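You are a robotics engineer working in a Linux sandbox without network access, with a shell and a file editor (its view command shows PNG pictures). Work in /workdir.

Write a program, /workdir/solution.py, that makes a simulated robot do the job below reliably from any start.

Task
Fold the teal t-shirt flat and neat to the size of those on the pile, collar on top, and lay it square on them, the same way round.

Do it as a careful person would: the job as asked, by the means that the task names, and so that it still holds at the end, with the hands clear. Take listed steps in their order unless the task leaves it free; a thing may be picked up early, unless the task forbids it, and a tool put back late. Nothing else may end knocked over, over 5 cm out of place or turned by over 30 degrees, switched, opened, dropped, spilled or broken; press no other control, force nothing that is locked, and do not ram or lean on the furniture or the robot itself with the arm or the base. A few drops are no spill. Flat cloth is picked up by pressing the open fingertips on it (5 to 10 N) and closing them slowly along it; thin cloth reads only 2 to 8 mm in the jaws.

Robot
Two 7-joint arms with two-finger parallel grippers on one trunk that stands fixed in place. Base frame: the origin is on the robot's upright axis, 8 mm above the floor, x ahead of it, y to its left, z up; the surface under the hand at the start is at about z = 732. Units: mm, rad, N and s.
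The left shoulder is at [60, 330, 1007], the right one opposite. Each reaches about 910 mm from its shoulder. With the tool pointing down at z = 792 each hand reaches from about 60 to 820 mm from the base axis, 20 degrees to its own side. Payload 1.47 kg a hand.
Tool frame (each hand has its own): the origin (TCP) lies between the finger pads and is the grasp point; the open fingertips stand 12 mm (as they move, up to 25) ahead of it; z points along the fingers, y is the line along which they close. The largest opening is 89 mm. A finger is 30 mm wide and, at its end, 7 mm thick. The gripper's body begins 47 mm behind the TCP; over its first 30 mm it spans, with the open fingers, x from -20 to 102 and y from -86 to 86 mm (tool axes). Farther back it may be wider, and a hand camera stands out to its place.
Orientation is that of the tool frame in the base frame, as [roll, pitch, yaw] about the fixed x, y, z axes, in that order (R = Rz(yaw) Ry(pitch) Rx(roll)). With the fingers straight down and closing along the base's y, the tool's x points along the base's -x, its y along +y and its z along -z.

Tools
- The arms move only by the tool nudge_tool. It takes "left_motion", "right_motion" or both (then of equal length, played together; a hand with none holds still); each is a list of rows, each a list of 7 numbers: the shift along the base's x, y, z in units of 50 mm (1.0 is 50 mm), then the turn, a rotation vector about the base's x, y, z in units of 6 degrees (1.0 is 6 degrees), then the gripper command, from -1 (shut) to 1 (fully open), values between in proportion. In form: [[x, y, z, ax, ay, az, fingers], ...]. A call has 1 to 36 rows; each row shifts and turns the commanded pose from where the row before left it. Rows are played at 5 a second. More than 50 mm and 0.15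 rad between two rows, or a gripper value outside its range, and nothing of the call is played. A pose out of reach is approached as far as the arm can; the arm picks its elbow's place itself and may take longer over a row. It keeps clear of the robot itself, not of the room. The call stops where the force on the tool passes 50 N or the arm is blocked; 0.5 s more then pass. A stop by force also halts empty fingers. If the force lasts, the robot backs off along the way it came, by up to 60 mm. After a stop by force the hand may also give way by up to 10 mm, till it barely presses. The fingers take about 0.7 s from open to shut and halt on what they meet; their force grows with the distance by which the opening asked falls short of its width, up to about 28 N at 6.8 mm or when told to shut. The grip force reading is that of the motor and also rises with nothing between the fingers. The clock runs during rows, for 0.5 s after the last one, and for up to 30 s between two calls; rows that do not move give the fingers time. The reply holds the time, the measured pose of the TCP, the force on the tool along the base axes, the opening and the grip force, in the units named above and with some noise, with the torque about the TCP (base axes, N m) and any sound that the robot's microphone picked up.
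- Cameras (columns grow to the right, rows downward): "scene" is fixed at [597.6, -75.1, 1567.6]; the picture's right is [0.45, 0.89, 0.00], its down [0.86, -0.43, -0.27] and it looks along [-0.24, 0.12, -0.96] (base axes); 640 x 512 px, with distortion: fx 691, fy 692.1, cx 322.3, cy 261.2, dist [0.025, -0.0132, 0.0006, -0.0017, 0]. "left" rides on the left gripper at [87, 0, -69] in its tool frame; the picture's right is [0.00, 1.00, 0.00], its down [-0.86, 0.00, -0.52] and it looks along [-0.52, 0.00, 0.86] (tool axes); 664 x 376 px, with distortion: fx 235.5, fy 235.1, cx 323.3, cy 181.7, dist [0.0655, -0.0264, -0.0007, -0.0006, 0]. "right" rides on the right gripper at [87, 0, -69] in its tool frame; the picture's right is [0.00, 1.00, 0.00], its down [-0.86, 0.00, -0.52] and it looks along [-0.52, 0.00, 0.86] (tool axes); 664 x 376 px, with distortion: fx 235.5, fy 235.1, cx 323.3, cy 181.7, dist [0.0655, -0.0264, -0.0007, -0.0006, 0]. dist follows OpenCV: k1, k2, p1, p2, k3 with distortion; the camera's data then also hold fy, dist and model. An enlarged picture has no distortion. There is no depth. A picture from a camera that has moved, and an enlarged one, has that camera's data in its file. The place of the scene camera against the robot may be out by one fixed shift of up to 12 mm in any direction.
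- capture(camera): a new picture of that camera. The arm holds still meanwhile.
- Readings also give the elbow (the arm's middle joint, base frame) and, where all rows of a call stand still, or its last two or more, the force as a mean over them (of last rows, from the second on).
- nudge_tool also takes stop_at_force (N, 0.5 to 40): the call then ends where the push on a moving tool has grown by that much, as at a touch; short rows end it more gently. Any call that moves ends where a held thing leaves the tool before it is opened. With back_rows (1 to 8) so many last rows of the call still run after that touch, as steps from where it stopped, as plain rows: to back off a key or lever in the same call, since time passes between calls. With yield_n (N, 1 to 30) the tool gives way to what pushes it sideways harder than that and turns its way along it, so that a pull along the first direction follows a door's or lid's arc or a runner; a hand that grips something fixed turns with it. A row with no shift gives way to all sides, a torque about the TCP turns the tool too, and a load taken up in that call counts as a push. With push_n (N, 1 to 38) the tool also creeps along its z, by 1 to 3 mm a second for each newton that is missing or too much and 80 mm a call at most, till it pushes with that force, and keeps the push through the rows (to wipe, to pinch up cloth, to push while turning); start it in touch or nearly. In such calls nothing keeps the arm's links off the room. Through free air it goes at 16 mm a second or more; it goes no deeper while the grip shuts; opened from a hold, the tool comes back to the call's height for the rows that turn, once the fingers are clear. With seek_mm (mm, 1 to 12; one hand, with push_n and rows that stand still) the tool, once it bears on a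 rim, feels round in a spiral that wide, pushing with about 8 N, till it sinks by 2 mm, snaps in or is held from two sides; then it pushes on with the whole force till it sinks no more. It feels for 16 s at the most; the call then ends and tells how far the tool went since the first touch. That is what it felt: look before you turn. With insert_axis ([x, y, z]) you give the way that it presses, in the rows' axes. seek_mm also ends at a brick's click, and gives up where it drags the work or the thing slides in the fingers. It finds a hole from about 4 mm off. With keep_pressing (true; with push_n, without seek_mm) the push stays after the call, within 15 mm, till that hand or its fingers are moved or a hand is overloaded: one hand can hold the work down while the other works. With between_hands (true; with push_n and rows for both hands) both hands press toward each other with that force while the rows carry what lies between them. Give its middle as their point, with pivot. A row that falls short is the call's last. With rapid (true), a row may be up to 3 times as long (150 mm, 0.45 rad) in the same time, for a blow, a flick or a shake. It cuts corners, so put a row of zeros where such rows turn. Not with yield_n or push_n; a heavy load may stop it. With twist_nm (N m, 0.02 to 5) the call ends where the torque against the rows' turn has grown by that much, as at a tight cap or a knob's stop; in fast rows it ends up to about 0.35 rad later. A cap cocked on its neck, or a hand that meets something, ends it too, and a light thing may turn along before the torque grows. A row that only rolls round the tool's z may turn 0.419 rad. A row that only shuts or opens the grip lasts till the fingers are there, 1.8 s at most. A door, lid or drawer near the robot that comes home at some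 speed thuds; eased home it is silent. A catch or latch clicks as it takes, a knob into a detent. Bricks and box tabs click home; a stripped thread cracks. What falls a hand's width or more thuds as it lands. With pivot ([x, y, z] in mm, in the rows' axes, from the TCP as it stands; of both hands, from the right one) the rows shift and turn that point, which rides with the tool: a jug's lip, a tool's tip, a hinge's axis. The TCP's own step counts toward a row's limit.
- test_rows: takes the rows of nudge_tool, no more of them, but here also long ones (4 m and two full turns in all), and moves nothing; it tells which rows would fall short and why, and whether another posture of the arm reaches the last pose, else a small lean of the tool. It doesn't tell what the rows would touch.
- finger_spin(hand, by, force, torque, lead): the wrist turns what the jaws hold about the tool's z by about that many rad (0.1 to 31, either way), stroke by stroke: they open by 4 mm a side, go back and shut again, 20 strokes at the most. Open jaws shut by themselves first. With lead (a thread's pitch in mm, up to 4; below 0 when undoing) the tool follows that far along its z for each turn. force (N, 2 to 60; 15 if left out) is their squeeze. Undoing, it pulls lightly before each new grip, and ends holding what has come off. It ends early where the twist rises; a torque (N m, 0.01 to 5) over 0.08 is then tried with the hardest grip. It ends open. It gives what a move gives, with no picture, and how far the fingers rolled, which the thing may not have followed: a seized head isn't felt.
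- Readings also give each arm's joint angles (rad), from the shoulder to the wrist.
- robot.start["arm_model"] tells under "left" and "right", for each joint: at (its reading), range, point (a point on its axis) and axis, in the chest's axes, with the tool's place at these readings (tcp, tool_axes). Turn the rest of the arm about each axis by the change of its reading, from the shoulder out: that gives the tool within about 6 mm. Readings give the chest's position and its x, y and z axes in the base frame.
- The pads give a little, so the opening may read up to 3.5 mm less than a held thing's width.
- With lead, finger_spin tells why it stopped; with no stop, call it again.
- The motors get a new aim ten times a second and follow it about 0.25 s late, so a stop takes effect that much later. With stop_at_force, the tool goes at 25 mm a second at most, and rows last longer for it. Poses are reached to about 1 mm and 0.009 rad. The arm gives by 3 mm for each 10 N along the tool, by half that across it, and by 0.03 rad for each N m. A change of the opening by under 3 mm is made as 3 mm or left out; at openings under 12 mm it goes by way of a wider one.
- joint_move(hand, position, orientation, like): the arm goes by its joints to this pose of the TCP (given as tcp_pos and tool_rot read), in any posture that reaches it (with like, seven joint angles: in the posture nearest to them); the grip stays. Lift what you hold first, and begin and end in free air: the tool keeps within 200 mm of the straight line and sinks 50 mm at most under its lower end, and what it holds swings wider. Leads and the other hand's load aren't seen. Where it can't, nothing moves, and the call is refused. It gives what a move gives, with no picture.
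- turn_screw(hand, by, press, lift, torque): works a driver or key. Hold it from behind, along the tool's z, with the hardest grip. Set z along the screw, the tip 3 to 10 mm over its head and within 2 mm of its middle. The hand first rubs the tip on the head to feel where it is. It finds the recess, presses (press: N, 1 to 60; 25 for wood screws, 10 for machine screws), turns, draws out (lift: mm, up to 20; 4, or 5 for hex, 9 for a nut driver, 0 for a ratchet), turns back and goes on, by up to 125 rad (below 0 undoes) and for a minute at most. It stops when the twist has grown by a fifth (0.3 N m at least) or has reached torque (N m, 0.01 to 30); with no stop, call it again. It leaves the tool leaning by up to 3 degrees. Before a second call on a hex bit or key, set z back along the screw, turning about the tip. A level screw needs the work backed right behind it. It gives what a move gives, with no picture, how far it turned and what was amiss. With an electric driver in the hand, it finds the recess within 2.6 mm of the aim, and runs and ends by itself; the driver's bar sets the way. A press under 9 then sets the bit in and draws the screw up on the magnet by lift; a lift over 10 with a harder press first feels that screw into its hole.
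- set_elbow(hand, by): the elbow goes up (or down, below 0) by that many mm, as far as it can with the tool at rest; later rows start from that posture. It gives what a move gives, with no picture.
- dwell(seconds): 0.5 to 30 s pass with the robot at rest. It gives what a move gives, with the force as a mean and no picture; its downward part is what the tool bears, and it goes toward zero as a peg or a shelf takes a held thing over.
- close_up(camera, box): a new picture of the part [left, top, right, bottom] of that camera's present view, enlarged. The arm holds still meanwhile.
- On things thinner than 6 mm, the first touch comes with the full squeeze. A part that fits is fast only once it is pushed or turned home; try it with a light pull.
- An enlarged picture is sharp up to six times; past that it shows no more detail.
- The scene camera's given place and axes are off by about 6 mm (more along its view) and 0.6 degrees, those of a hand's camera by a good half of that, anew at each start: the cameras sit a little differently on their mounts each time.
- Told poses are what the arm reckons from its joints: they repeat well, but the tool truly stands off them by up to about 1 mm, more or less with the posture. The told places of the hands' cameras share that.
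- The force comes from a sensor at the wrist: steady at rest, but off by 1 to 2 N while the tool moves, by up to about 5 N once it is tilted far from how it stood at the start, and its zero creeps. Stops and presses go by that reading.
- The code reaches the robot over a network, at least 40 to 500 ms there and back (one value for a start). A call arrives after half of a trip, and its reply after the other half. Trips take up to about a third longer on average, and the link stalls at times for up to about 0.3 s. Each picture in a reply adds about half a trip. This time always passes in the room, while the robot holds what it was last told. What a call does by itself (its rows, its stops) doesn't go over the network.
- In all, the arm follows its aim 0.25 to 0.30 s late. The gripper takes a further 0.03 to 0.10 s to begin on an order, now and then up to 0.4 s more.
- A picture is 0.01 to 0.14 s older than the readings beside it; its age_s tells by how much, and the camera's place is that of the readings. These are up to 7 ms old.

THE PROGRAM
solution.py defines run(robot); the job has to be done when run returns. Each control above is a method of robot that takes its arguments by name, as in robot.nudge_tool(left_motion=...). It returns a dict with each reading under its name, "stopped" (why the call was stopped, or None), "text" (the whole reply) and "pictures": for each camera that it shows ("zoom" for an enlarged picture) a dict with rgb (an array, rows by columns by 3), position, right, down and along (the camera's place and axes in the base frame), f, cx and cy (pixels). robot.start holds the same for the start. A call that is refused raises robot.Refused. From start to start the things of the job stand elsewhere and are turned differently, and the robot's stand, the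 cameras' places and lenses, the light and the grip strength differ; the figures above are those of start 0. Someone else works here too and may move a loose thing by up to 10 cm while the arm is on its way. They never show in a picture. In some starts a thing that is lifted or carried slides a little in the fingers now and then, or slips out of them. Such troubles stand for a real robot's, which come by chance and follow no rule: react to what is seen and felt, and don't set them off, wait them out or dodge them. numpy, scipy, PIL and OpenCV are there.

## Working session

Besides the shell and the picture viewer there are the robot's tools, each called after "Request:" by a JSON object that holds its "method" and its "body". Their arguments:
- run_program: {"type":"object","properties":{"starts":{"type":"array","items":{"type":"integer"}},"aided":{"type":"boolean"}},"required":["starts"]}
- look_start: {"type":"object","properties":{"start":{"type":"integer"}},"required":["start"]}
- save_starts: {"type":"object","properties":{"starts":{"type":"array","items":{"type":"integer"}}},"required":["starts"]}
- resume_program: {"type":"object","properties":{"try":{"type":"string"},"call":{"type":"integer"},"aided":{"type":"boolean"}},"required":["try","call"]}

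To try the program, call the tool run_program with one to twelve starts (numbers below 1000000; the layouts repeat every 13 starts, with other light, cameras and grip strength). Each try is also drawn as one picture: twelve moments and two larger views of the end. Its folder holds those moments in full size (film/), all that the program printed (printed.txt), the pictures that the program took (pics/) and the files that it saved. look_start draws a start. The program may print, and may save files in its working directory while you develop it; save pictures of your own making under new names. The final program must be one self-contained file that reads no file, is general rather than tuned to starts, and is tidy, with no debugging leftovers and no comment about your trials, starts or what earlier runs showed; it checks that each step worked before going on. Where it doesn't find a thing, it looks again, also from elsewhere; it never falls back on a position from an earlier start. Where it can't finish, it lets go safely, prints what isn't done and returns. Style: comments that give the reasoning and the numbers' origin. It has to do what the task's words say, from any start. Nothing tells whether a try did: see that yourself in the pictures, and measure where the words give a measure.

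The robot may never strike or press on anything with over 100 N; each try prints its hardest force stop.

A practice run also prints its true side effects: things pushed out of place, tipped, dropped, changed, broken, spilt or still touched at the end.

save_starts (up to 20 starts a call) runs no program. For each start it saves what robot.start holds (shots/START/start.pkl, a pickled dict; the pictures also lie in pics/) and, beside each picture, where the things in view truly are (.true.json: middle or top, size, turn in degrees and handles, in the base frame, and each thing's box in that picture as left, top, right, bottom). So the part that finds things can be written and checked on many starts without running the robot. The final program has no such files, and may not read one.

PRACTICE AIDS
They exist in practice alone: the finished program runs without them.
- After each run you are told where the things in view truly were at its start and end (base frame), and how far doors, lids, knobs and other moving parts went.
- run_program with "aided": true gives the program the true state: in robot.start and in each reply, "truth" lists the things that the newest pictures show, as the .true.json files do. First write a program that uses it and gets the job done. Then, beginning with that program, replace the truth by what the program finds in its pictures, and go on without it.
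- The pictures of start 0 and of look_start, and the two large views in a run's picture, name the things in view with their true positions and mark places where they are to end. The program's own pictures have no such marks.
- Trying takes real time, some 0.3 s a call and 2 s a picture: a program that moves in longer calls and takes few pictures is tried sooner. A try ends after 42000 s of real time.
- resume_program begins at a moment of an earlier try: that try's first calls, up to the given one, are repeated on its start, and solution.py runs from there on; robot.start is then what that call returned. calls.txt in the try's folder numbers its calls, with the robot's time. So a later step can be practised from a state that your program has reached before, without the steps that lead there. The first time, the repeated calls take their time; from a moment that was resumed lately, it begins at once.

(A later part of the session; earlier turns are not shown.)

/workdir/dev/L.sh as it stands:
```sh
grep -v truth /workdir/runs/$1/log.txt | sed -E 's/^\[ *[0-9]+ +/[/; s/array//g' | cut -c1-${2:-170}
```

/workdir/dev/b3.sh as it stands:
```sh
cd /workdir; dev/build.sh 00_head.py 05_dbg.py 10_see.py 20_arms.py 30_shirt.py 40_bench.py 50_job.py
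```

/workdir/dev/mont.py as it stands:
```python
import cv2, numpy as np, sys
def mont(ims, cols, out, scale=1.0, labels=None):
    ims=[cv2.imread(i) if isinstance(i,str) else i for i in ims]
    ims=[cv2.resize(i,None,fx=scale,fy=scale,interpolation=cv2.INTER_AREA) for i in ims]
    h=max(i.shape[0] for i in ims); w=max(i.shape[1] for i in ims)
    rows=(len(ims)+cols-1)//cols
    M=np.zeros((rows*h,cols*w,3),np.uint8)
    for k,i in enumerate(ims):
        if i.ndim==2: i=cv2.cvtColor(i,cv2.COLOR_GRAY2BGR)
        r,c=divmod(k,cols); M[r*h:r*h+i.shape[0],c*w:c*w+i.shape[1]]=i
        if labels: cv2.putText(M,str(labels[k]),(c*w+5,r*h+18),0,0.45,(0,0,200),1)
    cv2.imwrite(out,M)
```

View /workdir/view/o.png

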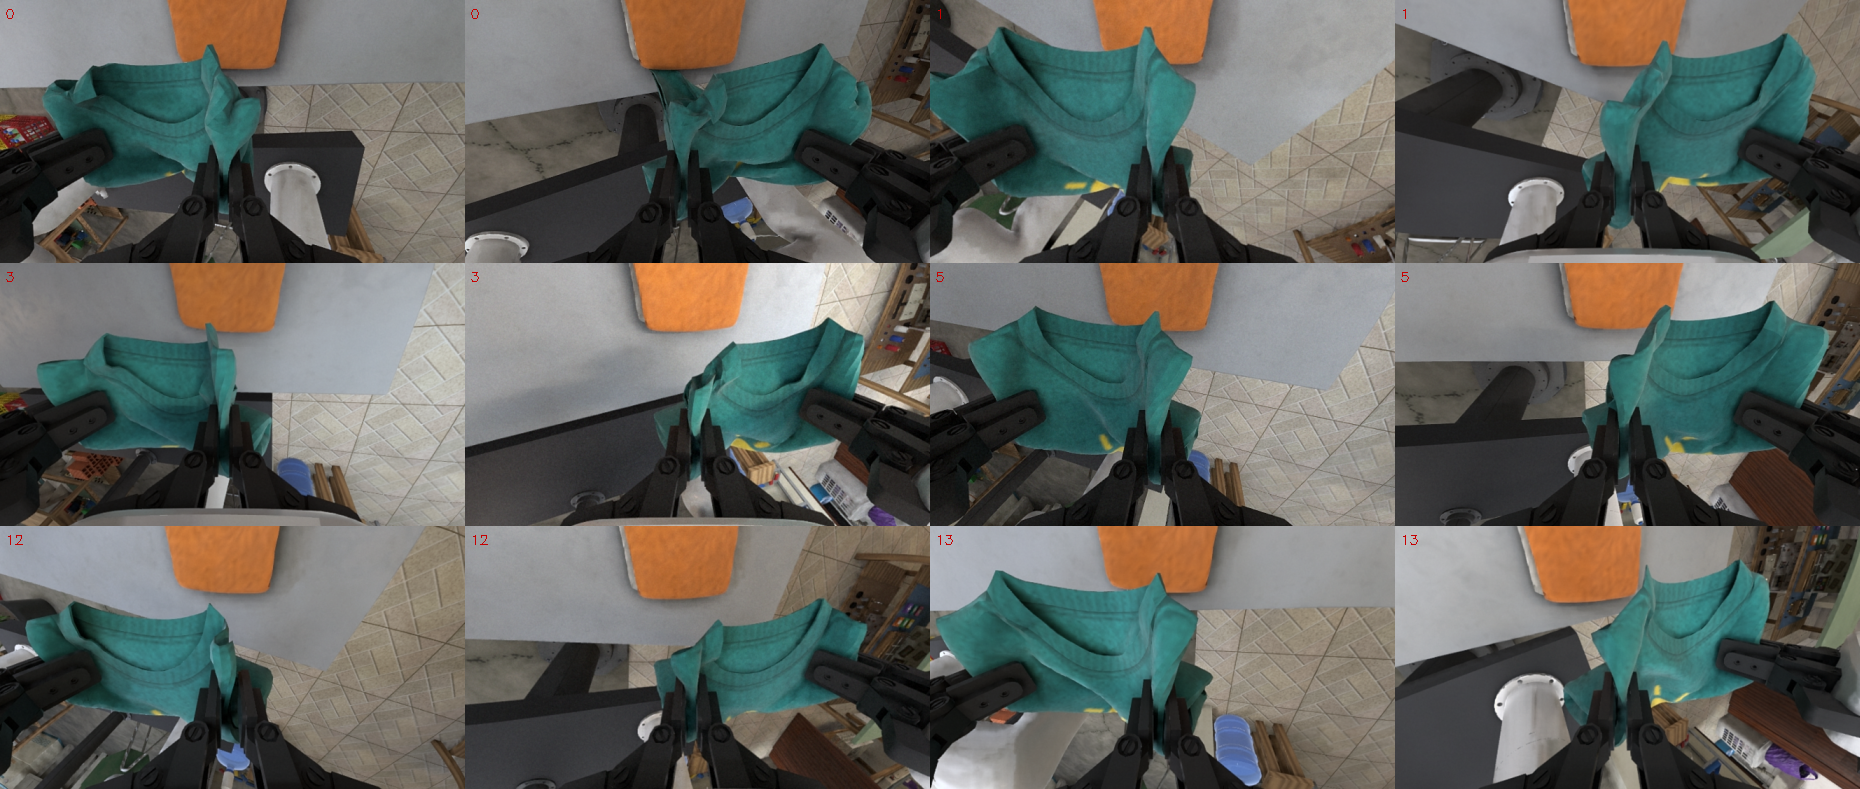

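```bash
cd /workdir && python3 - <<'E'
import sys,glob; sys.path.insert(0,'dev')
from mont import *
fs=['runs/021_start7/z05_shoulders.jpg','runs/021_start7/z06_side1.jpg','runs/021_start7/z07_side-1.jpg','runs/021_start9/z05_shoulders.jpg','runs/021_start9/z06_side1.jpg','runs/021_start9/z07_side-1.jpg','runs/021_start13/z05_shoulders.jpg']+sorted(glob.glob('runs/021_start8/z*.jpg'))[1:]
ims=[cv2.imread(f)[:,110:554] for f in fs]
mont(ims,5,'view/o.png',0.9,[f[9:] for f in fs])
E
bash dev/L.sh 021_start8 210 | grep -vE "\]   [lr] [0-9]+ [^S]*$" | sed -n '6,50p'
```

```text
[14.8 c6]    ! stopped in row 14 (left hand): the force on the tool changed by as much as was asked
[14.8 c6] felt 729.25 733.91
[19.1 c9] pile [715, -267] 18.67 2.51 [185, 223] {'name': 'folded orange t-shirt', 'centre': [712.0, -269.0, 765.0], 'size': [189.0, 229.0, 21.0], 'yaw': -72.0, 'tilt': 0, 'foot_top_z': [754.0, 775.0]}
[26.0 c11]   r 34 [715, -266, 775] w 18.0 F [-0.1 -0.1  0.1] q [ 0.2  0.8 -0.2  1.3  0.1  1.  -0.1] SHORT [0, 0, 59] 0.0
[26.0 c11]    ! stopped in row 16 (right hand): the force on the tool changed by as much as was asked
[26.0 c11] felt 775.91 774.64
[30.6 c15] look heap 32720.0 0.0 True
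[30.6 c16] by corners
[30.6 c16] lays [(14, 90, -1), (23, 90, 1), (23, 100, -1), (26, 100, 1), (29, 80, -1)]
[30.6 c17] grips 1.84 [('left', -79, 0, 0), ('right', -56, 0, 0)]
[30.6 c17] lay [433, 87] 90.0 [1. 0.] 232.84
[58.2 c22]   l 35 [784, 231, 1134] w 4.3 F [-0.1 -1.8 -0.6] q [ 0.3  0.5 -0.2  1.   0.2  1.1 -1.6] SHORT [0, -102, 0] 0.07
[58.2 c22]   r 35 [784, -58, 1133] w 4.7 F [-0.1  1.5 -0.3] q [ 0.4  0.6 -0.1  1.   0.1  0.9  1.6] SHORT [0, 102, -1] 0.11
[58.2 c22]    ! stopped in row 11 (right hand): the force on the tool changed by as much as was asked
[58.2 c22] span 279.23
[65.2 c25] look corners 78244.0 1940.0 True
[65.2 c26] by corners
[65.2 c26] lays [(41, 90, -1), (51, 80, -1), (63, 70, -1), (85, 100, -1), (91, 59, -1)]
[65.2 c27] grips 2.29 [('left', 113, 0, 0), ('right', 45, 0, 0)]
[65.2 c27] lay [433, 147] 90.0 [1. 0.] 247.35
[82.6 c32]   l 36 [838, 289, 1190] w 3.1 F [-0.1 -2.3 -0.2] q [ 0.1  0.5 -0.1  1.   0.1  0.8  2.2] SHORT [0, -111, 0] 0.11
[82.6 c32]   r 36 [838, 4, 1191] w 3.7 F [ 0.3  2.3 -1.2] q [ 0.7  0.7 -0.5  0.9  0.5  0.5 -0.9] SHORT [0, 111, 1] 0.21
[82.6 c32]    ! stopped in row 9 (left hand): the force on the tool changed by as much as was asked
[82.6 c32] span 275.18
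[91.0 c35] look corners 116896.0 0.0 True
[91.0 c36] flat? 14.78 216.49 31.18 116896.0 -47.5
[91.0 c36] by shoulders
[91.0 c36] lays [(214, 80, 1), (221, 50, 1), (224, 70, 1), (226, 59, 1), (236, 90, 1)]
[91.0 c37] grips 2.16 [('left', -64, 0, 27), ('right', 71, 42, 44)]
[91.0 c37] lay [838, 102] 80.0 [-0.98  0.17] 219.16
[104.4 c40]   l 10 [488, 300, 1163] w 2.5 F [-0.8 -2.6 -0.5] q [ 1.2 -0.2 -1.   1.5 -0.1  1.7 -1.2] SHORT [-0.76 -9.75  0.3 ] 0.01
[104.4 c40]   r 10 [445, 44, 1173] w 1.9 F [ 0.5  2.6 -1. ] q [ 1.3 -0.4 -0.5  2.1 -0.1  0.7 -0.2] SHORT [ 0.66  9.89 -0.13] 0.0
[104.4 c40]    ! stopped in row 10 (left hand): the force on the tool changed by as much as was asked
[104.4 c40] span 259.62
[112.1 c43] look shoulders 134308.0 0.0 True
[112.1 c44] flat? 2.36 182.37 107.74 134308.0 6.47
[112.1 c44] by shoulders
[112.1 c44] lays [(208, 50, 1), (210, 80, 1), (215, 59, 1), (218, 70, 1), (222, 90, 1)]
[112.1 c45] grips 3.81 [('left', -23, 35, 58), ('right', 54, 48, 48)]
[112.1 c45] lay [823, 102] 50.0 [-0.77  0.64] 232.04
[126.2 c48]   l 10 [628, 438, 1168] w 2.5 F [-1.6 -1.8 -0.6] q [ 0.3  0.3 -1.   1.3  0.9  1.6 -1.5] SHORT [-10.42 -13.11  -0.58] 0.01
[126.2 c48]   r 10 [458, 243, 1171] w 1.9 F [ 1.2  1.6 -0.7] q [ 2.1  0.8 -1.6  1.4  0.6  0.8  0.2] SHORT [11.45 10.31  0.31] 0.01
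[126.2 c48]    ! stopped in row 8 (right hand): the force on the tool changed by as much as was asked
[126.2 c48] span 260.03
[131.3 c49]   l 31 [928, 194, 759] w 26.0 F [-0.1  0.1 -0.3] q [ 0.1  1.6 -0.5  0.3  1.5  0.6 -1.7] SHORT [329, -184, -382] 1.28
```

View /workdir/view/o.png

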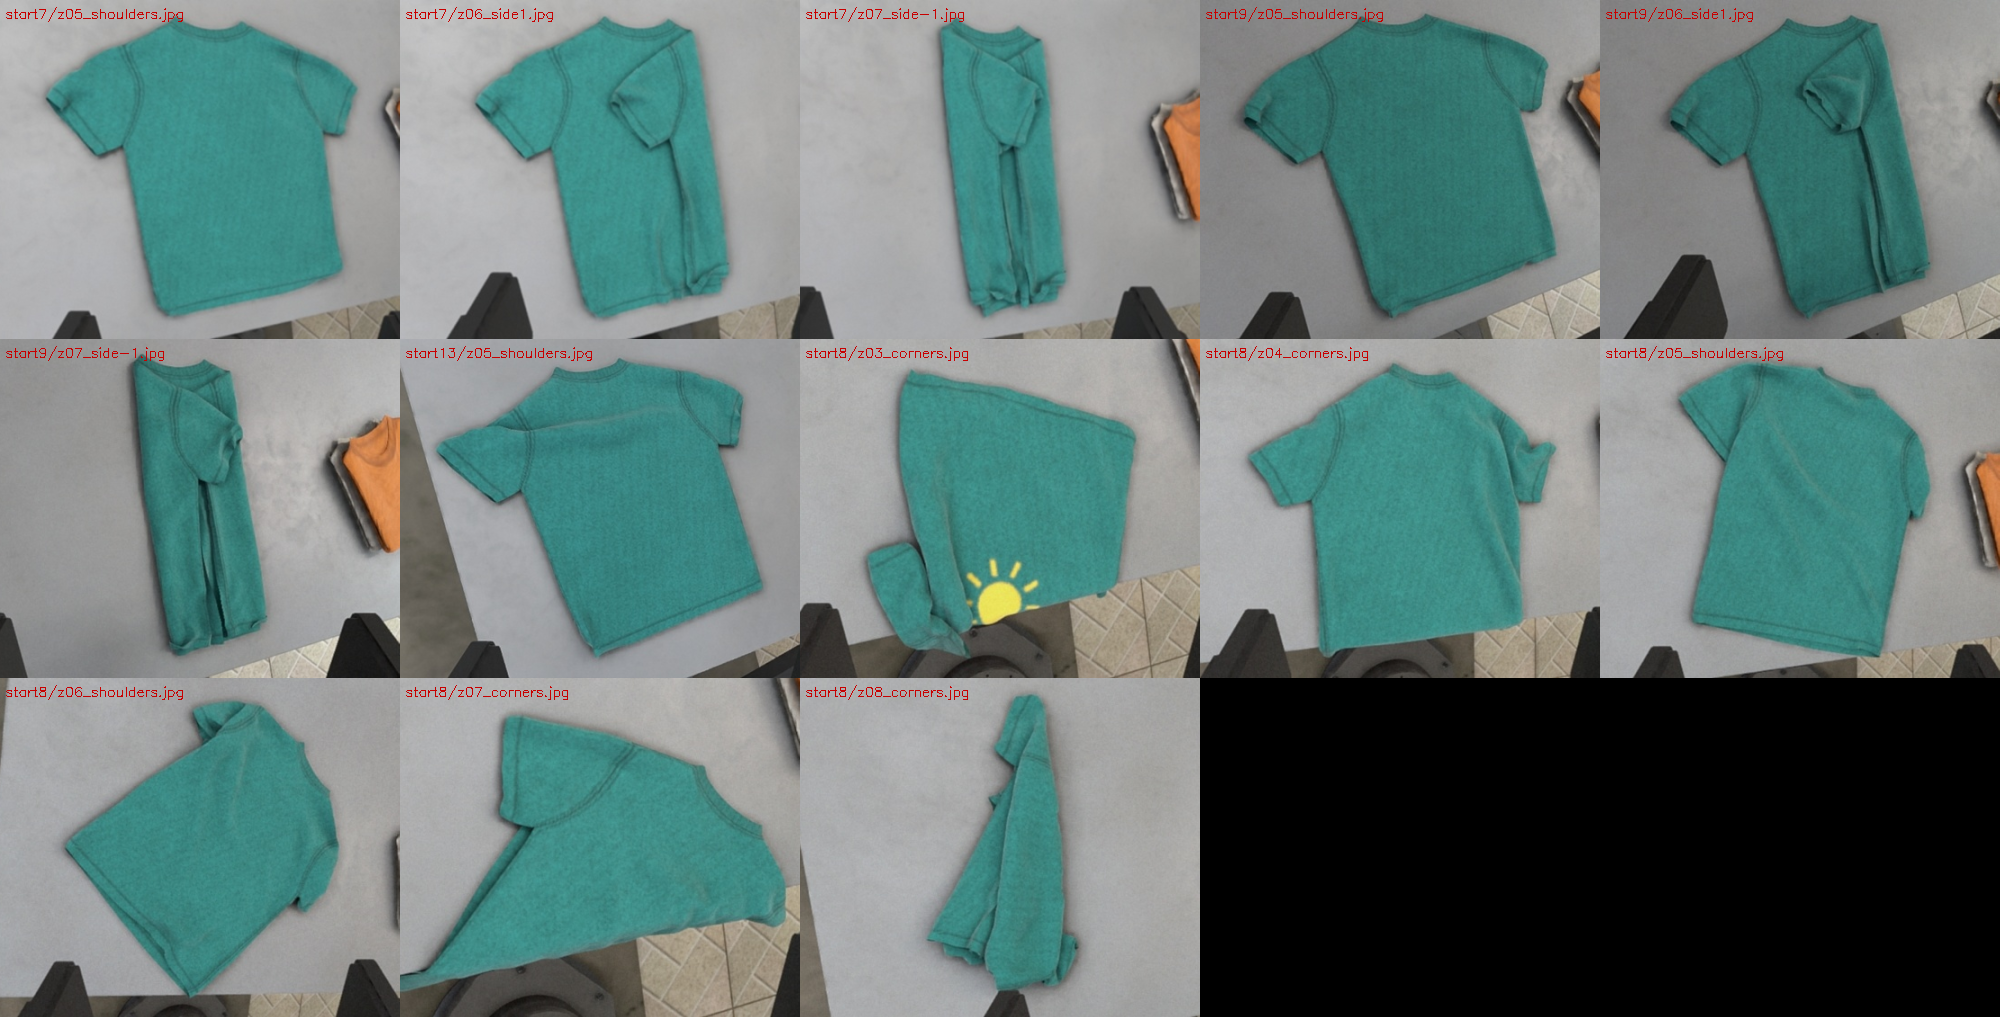

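```bash
cd /workdir && cat dev/mock.py | head -150; cat dev/m.sh dev/ms.sh; python3 - <<'E'
import sys,glob; sys.path.insert(0,'dev')
from mont import *
fs=[glob.glob(f'shots/{s}/pics/*{c}.png')[0] for s in (2,10,8) for c in ('scene','left','right')]
mont(fs,3,'view/o.png',0.7,[f for f in fs])
E
```

```text
"""A stand-in robot without physics, to catch slips of the pen before a real try."""
import sys,pickle,json,os,numpy as np,cv2
from scipy.spatial.transform import Rotation as Rot
sys.path.insert(0,'/workdir'); import solution as S
TABLE={0:((660,0),-7),1:((660,-50),3),2:((320,-855),-91),3:((505,-70),-1),4:((690,-20),4),5:((640,-70),4),6:((565,20),4),7:((640,-130),-1),8:((770,-70),1),9:((625,-50),-2),10:((700,-200),-7),11:((585,70),2),12:((680,-25),-3),13:((520,-290),-7)}
class Mock:
    class Refused(Exception): pass
    def __init__(s,n):
        s.start=pickle.load(open(f'/workdir/shots/{n}/start.pkl','rb')); s.st={k:v for k,v in s.start.items() if k not in('pictures','arm_model')}
        T={}
        for c in ('scene','left','right'):
            for o in json.load(open(f'/workdir/shots/{n}/pics/000_{c}.true.json'))['things']: T[o['name']]=o
        t=T['teal t-shirt']; s.z=t['neck'][2]-2; s.truth=dict(t); s.shirt=[np.array(t['corners'])[:,:2]]
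        p=T.get('folded orange t-shirt',dict(centre=[-50,-720],yaw=-190)); s.pf=S.Frame(p['centre'][:2],np.radians(p['yaw']+90))
        s.pile=s.pf.place(np.array([(-94,-114),(94,-114),(94,94),(48,114),(25,98),(-25,98),(-48,114),(-94,94)]))
        c,a=TABLE[n if n in TABLE else n%13]; s.table=S.Frame(c,np.radians(a)).place(np.array([(-600,-340),(600,-340),(600,340),(-600,340)]))
        s.st['text']=''
    def nudge_tool(s,**k):
        s.st=dict(s.st,stopped=None)
        L={len(k[h+'_motion']) for h in S.HANDS if h+'_motion' in k}; assert len(L)==1 and 1<=max(L)<=36
        for i in range(max(L)):
            s.st['time']+=0.2
            for h in S.HANDS:
                if h+'_motion' not in k: continue
                r=np.array(k[h+'_motion'][i]); m=3 if k.get('rapid') else 1
                assert np.linalg.norm(r[:3])<=m and np.radians(np.linalg.norm(r[3:6])*6)<=0.15*m and abs(r[6])<=1,r
                s.st[h+'_tcp_pos']=list(s.st[h+'_tcp_pos']+r[:3]*50); R=Rot.from_rotvec(np.radians(r[3:6]*6))*Rot.from_euler('xyz',s.st[h+'_tool_rot'])
                s.st[h+'_tool_rot']=list(R.as_euler('xyz')); s.st[h+'_gripper_width']=max(3,(r[6]+1)*44.5)
                low=S.Pose(s.st[h+'_tcp_pos']+R.as_matrix()@S.TIP,R.as_matrix(),s.st[h+'_gripper_width']).lowest()
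                zz=s.z+43*(np.linalg.norm(s.st[h+'_tcp_pos'][:2]-s.pf.origin)<80)
                if low<zz and 'stop_at_force' in k:
                    s.st[h+'_tcp_pos'][2]+=zz-low; s.st['stopped']=f'stopped ({h} hand)'; return s.st
                assert low>s.z-5,(h,low,s.z)
        return s.st
    def joint_move(s,hand,position,orientation,like): s.st=dict(s.st,**{hand+'_tcp_pos':position,hand+'_tool_rot':orientation}); return s.st
    def test_rows(s,**k): return dict(text='every row is in reach')
    def capture(s,camera,name=None):
        p=dict(s.start['pictures'][camera])
        if camera!='scene':
            R=Rot.from_euler('xyz',s.st[camera+'_tool_rot']).as_matrix()
            p.update(position=s.st[camera+'_tcp_pos']+R@S.LENS,right=R@[0,1,0],down=R@[-.856,0,-.517],along=R@[-.517,0,.856])
        im=np.full(p['rgb'].shape,(70,60,50),np.uint8)
        for poly,z,col in [(s.table,0,(170,170,170))]+[(q,4,(45,125,110)) for q in s.shirt]+[(q,4,(230,220,80)) for q in getattr(s,'sun',[])]+[(s.pile*0.96+0.04*s.pile.mean(0),32,(230,130,50))]+[(q,55,(45,125,110)) for q in getattr(s,'placed',[])]:
            q=S.traced(poly,8); px=S.project(p,np.c_[q,np.full(len(q),s.z+z)]); px=px[px[:,0]>-5000]
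            if len(px)>2: cv2.fillPoly(im,[np.rint(px*8).astype(np.int32)],col,cv2.LINE_AA,3)
        p['rgb']=im; return dict(s.st,pictures={name or camera:p},truth=[s.truth])
    def close_up(s,camera,box): return s.capture(camera,'zoom')
bash /workdir/dev/b3.sh; for s in "$@"; do (mkdir -p /tmp/m/$s; cd /tmp/m/$s; rm -f *; OMP_NUM_THREADS=1 python3 /workdir/dev/t_m.py $s) & done; wait
for s in "$@"; do echo "== $s $(grep -E "\] lay " /tmp/m/$s/log.txt | tail -1 | cut -c18-60) $(grep -E "no way|\] placed " /tmp/m/$s/log.txt | cut -c18-60 | tail -3 | tr '\n' ' ') $(grep -oE "\] grips [0-9.]+" /tmp/m/$s/log.txt | awk '{print $3}' | tr '\n' ' ')"; done
```

View /workdir/view/o.png

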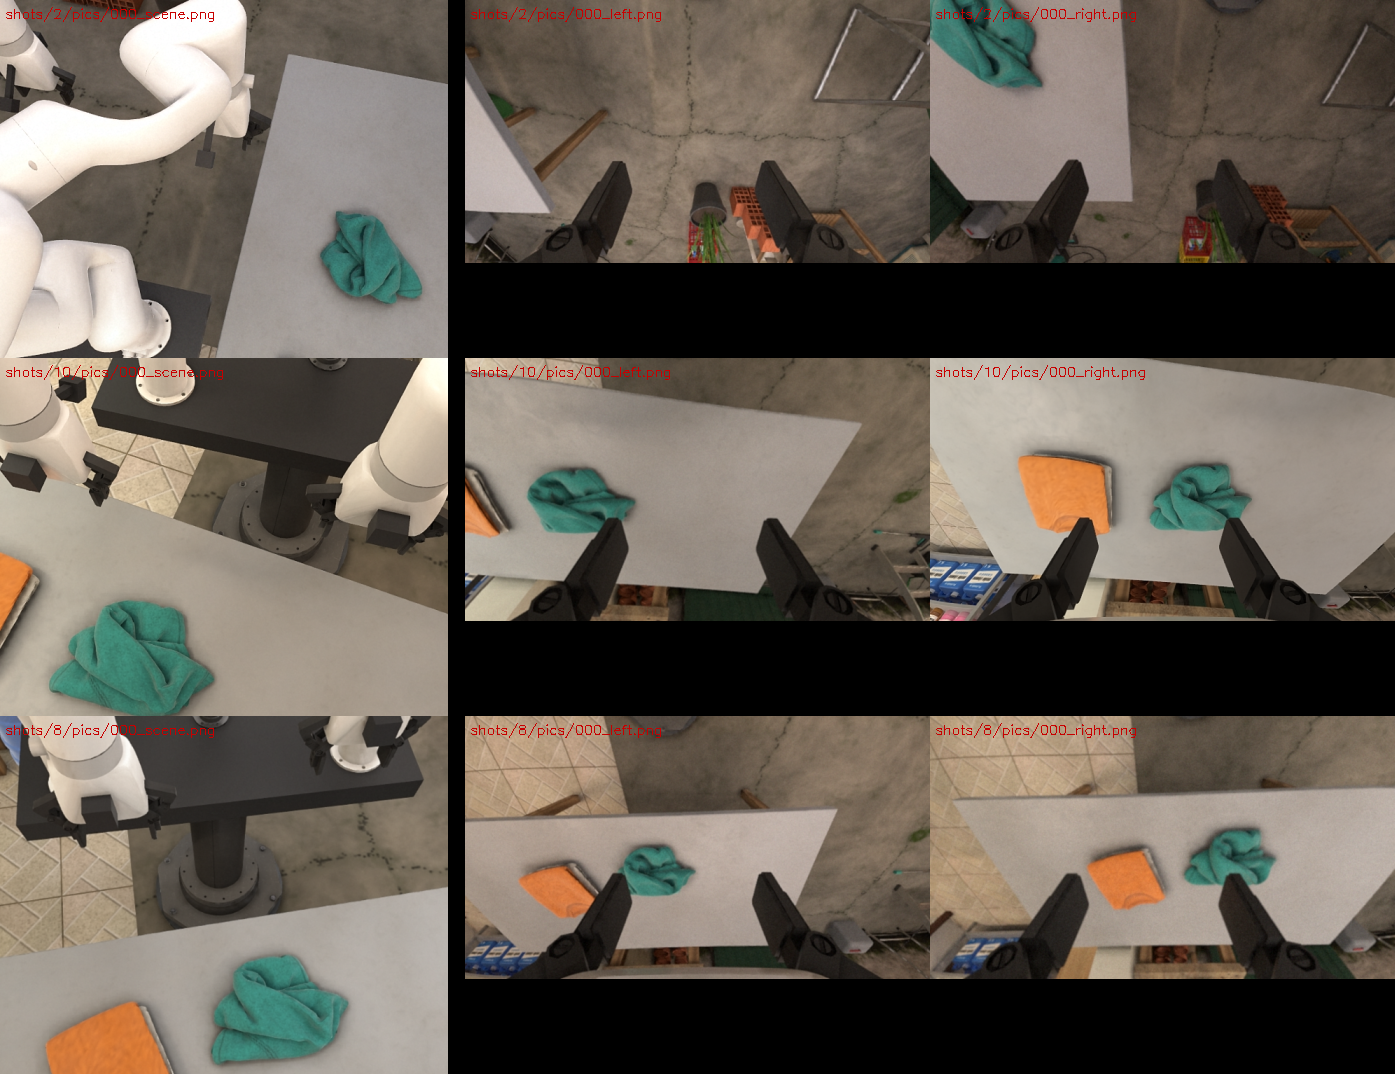

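```bash
cd /workdir && mkdir -p old/src_v6 && cp src/*.py old/src_v6/ && grep -n "def track" -A95 old/src_v3/50_job.py | head -130; cat dev/t_m.py; ls runs/012_start5 runs/015_start9 | grep -E "jpg" | tr '\n' ' '
```

```text
226:    def track(self, head, heading, goal):
227-        """The way for the held fold, as (place, heading), on which the shirt follows like a trailer.
228-
229-        Dragged cloth swings about a point some 140 mm behind the hand. That point is led on a smooth
230-        curve to behind the pile, so that the shirt climbs the pile straight and from its collar end."""
231-        t = np.linspace(0, 1, 150)[:, None]
232-        trail = 140
233-        start = head - trail * direction(heading)
234-        body = traced(FOLDED + (0, LENGTH / 2), 60)
235-        options = []
236-        for behind, lead, run_in in itertools.product((290, 260, 230, 200), (15, 60, 130, 220), (15, 60, 120, 200, 300)):
237-            marks = [start, start + lead * direction(heading), self.pile.place((0, behind + run_in)), self.pile.place((0, behind))]
238-            curve = sum(weight * t ** k * (1 - t) ** (3 - k) * mark for k, (weight, mark) in enumerate(zip((1, 3, 3, 1), marks)))
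239-            angles = np.unwrap([heading, *bearing(curve[2:] - curve[:-2]), self.pile.angle + np.pi])
240-            ways = direction(angles)
241-            heads = curve + trail * ways
242-            cover = heads[:, None] - body[:, 1:] * ways[:, None] + body[:, :1] * leftward(ways)[:, None]
243-            cost = (np.abs(np.diff(angles)).sum() + norm(np.diff(heads, axis=0)).sum() / 800
244-                    + max(20 - self.plan.read(self.off_pile, cover).min(), 0) / 15
245-                    + max(-self.plan.read(self.on_table, cover).min() - 20, 0) / 30
246-                    + (self.arms.lean_needed(self.placer, heads, self.z + 30).max() / 28) ** 2)
247-            options.append((cost, heads, angles, (behind, lead, run_in)))
248-        cost, heads, angles, which = min(options, key=lambda option: option[0])
249-        log('track', cost, which, np.degrees(angles[-1] - angles[0])) #D
250-        heads, angles = np.vstack([heads, goal]), np.append(angles, angles[-1])
251-        way = np.append(0, np.cumsum(norm(np.diff(heads, axis=0))))
252-        marks = np.linspace(0, way[-1], 25)[1:]
253-        return [(np.array([np.interp(mark, way, heads[:, k]) for k in (0, 1)]), np.interp(mark, way, angles)) for mark in marks]
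254-
255-    def put_on_pile(self, shirt):
256-        hand = self.placer
257-        self.find_pile()
258-        _DBG['name'] = 'packet' #D
259-        sight = self.look(10, hand)
260-        packet, miss = fit_outline(sight.edge, traced(FOLDED, 5), [Frame(sight.centre, shirt.angle + np.pi)])
261-        near = packet.own(sight.edge)[:, 1].min()
262-        sides = [sight.reach(packet, (side, 0), near + 20, near + 70) for side in (1, -1)]
263-        edge = sight.edge_along(packet.place(((sides[0] - sides[1]) / 2, 0)), -packet.along)
264-        length = np.ptp(packet.own(sight.edge)[:, 1])
265-        log('packet', miss, sides, length, shirt.own(edge)) #D
266-        goal = self.pile.place((0, V['fbite'] - 10 - length / 2))
267-        track = self.track(edge + V['fbite'] * packet.along, packet.angle + np.pi, goal)
268-
269-        def route(_, grip):
270-            steps = []
271-            for place, heading in track:
272-                ends = place + np.outer((-1, -0.5, 0, 0.5, 1), WIDTH / 2 * leftward(direction(heading)))
273-                gap = self.plan.read(self.off_pile, ends).min()
274-                height = min(np.interp(gap, (30, 80), (self.pile_height + V['lift'], 20)),
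275-                             self.pile_height + 7 + 0.45 * norm(place - goal))
276-                steps.append((place, height, turn(UP, heading - packet.angle - np.pi)))
277-            return steps
278-
279-        grips, poses = self.choose([{hand: self.edge_grips(edge, packet.along, V['fbite'], 0.3)[hand]}], route)
280-        self.pinch(grips, poses, thick=V['thick'])
281-        self.go([(step, 32) for step in poses])
282-        self.check_hold(grips)
283-        self.where = self.pile.origin
284-        self.go(self.release(poses[-1], -30 * self.pile.along, 30, hand))
285-        _DBG['name'] = 'placed' #D
286-        sight = self.look(self.pile_height + 10, hand)
287-        own = self.pile.own(sight.edge)
288-        log('placed', own.min(0), own.max(0)) #D
289-        side_view(self, hand) #D
290-
291-
292-def run(robot):
293-    V.update(VARIANTS.get(round(10 * robot.start['pictures']['scene']['position'][0]), {})); log('variant', V) #D
294-    job = Job(robot)
295-    try:
296-        job.survey()
297-        sight, shirt = job.flatten()
298-        sight = job.fold_sides(sight, shirt)
299-        job.fold_in_half(sight, shirt)
300-        job.put_on_pile(shirt)
301-    except (Setback, GiveUp) as trouble:
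302-        import traceback; log(traceback.format_exc()) #D
303-        job.let_go()
304-        print("Not done:", trouble)
import sys; sys.path.insert(0,'/workdir/dev'); from mock import *
J=S.Job; orig={k:getattr(J,k) for k in ('spread','fold','release','spin')}
for n in map(int,sys.argv[1:]):
    m=Mock(n); st=dict(k=0)
    def spread(self,spots,depth,lays,give,heap=False):
        l=orig['spread'](self,spots,depth,lays,give,heap); st['k']+=1
        if st['k']==1: o=np.minimum(S.OUTLINE,(999,310)); m.shirt=[l.place(o[:,0],310-o[:,1])]
        elif depth>420: m.shirt=[l.place(*(np.minimum(S.traced(S.OUTLINE,4),(200,999))-(0,20)).T)]; st['f']=S.Frame(l.place(0,-20),S.bearing(l.along))
        else: o=S.traced(S.OUTLINE,4); m.shirt=[l.place(o[:,0],depth-15-o[:,1])]; st['f']=S.Frame(l.place(0,depth-15),S.bearing(-l.along))
        return l
    def fold(self,spots,creases,way,top,end,tilt,stroke,attempt,draw=0):
        r=orig['fold'](self,spots,creases,way,top,end,tilt,stroke,attempt,draw); f=st['f']; d=way@f.across; st.setdefault('lim',[-999,999])
        if abs(d)>0.7:
            st['lim'][int(d<0)]=-88*np.sign(d); m.shirt=[f.place(np.clip(S.traced(S.OUTLINE,5),(st['lim'][0],-9),(st['lim'][1],999)))]
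        else: m.shirt=[S.Frame(f.place((0,80+draw)),f.angle+np.pi).place(S.FOLDED)]; m.sun=[f.place((0,120+draw))+S.direction(np.arange(9)*.7)*30]
        return r
    def spin(self,sight,tw):
        orig['spin'](self,sight,tw); R=S.turn(S.UP,tw)[:2,:2]; mv=lambda p:self.where+(p-sight.centre)@R.T
        m.shirt=[mv(q) for q in m.shirt]; m.sun=[mv(q) for q in m.sun]; st['f']=S.Frame(mv(st['f'].origin),st['f'].angle+tw)
    def release(self,poses,outs,stroke,opening=26):
        if opening>40: m.shirt=m.sun=[]; m.placed=[m.pf.place(S.FOLDED)]
        return orig['release'](self,poses,outs,stroke,opening)
    J.spread,J.fold,J.release,J.spin=spread,fold,release,spin; S.V.update(eval(os.environ.get('V','{}'))); S.log('START',n); S._DBG['name']='heap'; S.run(m)
v01_half.jpg v04_placed.jpg z01_half.jpg z02_drag1.jpg z03_drag2.jpg z04_placed.jpg z05_side.jpg v01_table.jpg v02_heap.jpg v03_tips.jpg v04_hem.jpg v05_shoulders.jpg v06_side1.jpg v07_side-1.jpg v08_half.jpg v09_packet.jpg v10_placed.jpg z02_heap.jpg z03_tips.jpg z04_hem.jpg z05_shoulders.jpg z06_side1.jpg z07_midleft.jpg z07_midright.jpg z07_side-1.jpg z08_half.jpg z09_packet.jpg z10_placed.jpg z10_xside.jpg 
```

```bash
cd /workdir && python3 - <<'E'
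import sys,glob; sys.path.insert(0,'dev')
from mont import *
fs=sorted(glob.glob('runs/012_start5/film/*'))[1:]+sorted(glob.glob('runs/012_start5/pics/*.png'))[-4:]
mont(fs,5,'view/o.png',0.55,[f[-14:] for f in fs])
E
```

```text
(no output)
```

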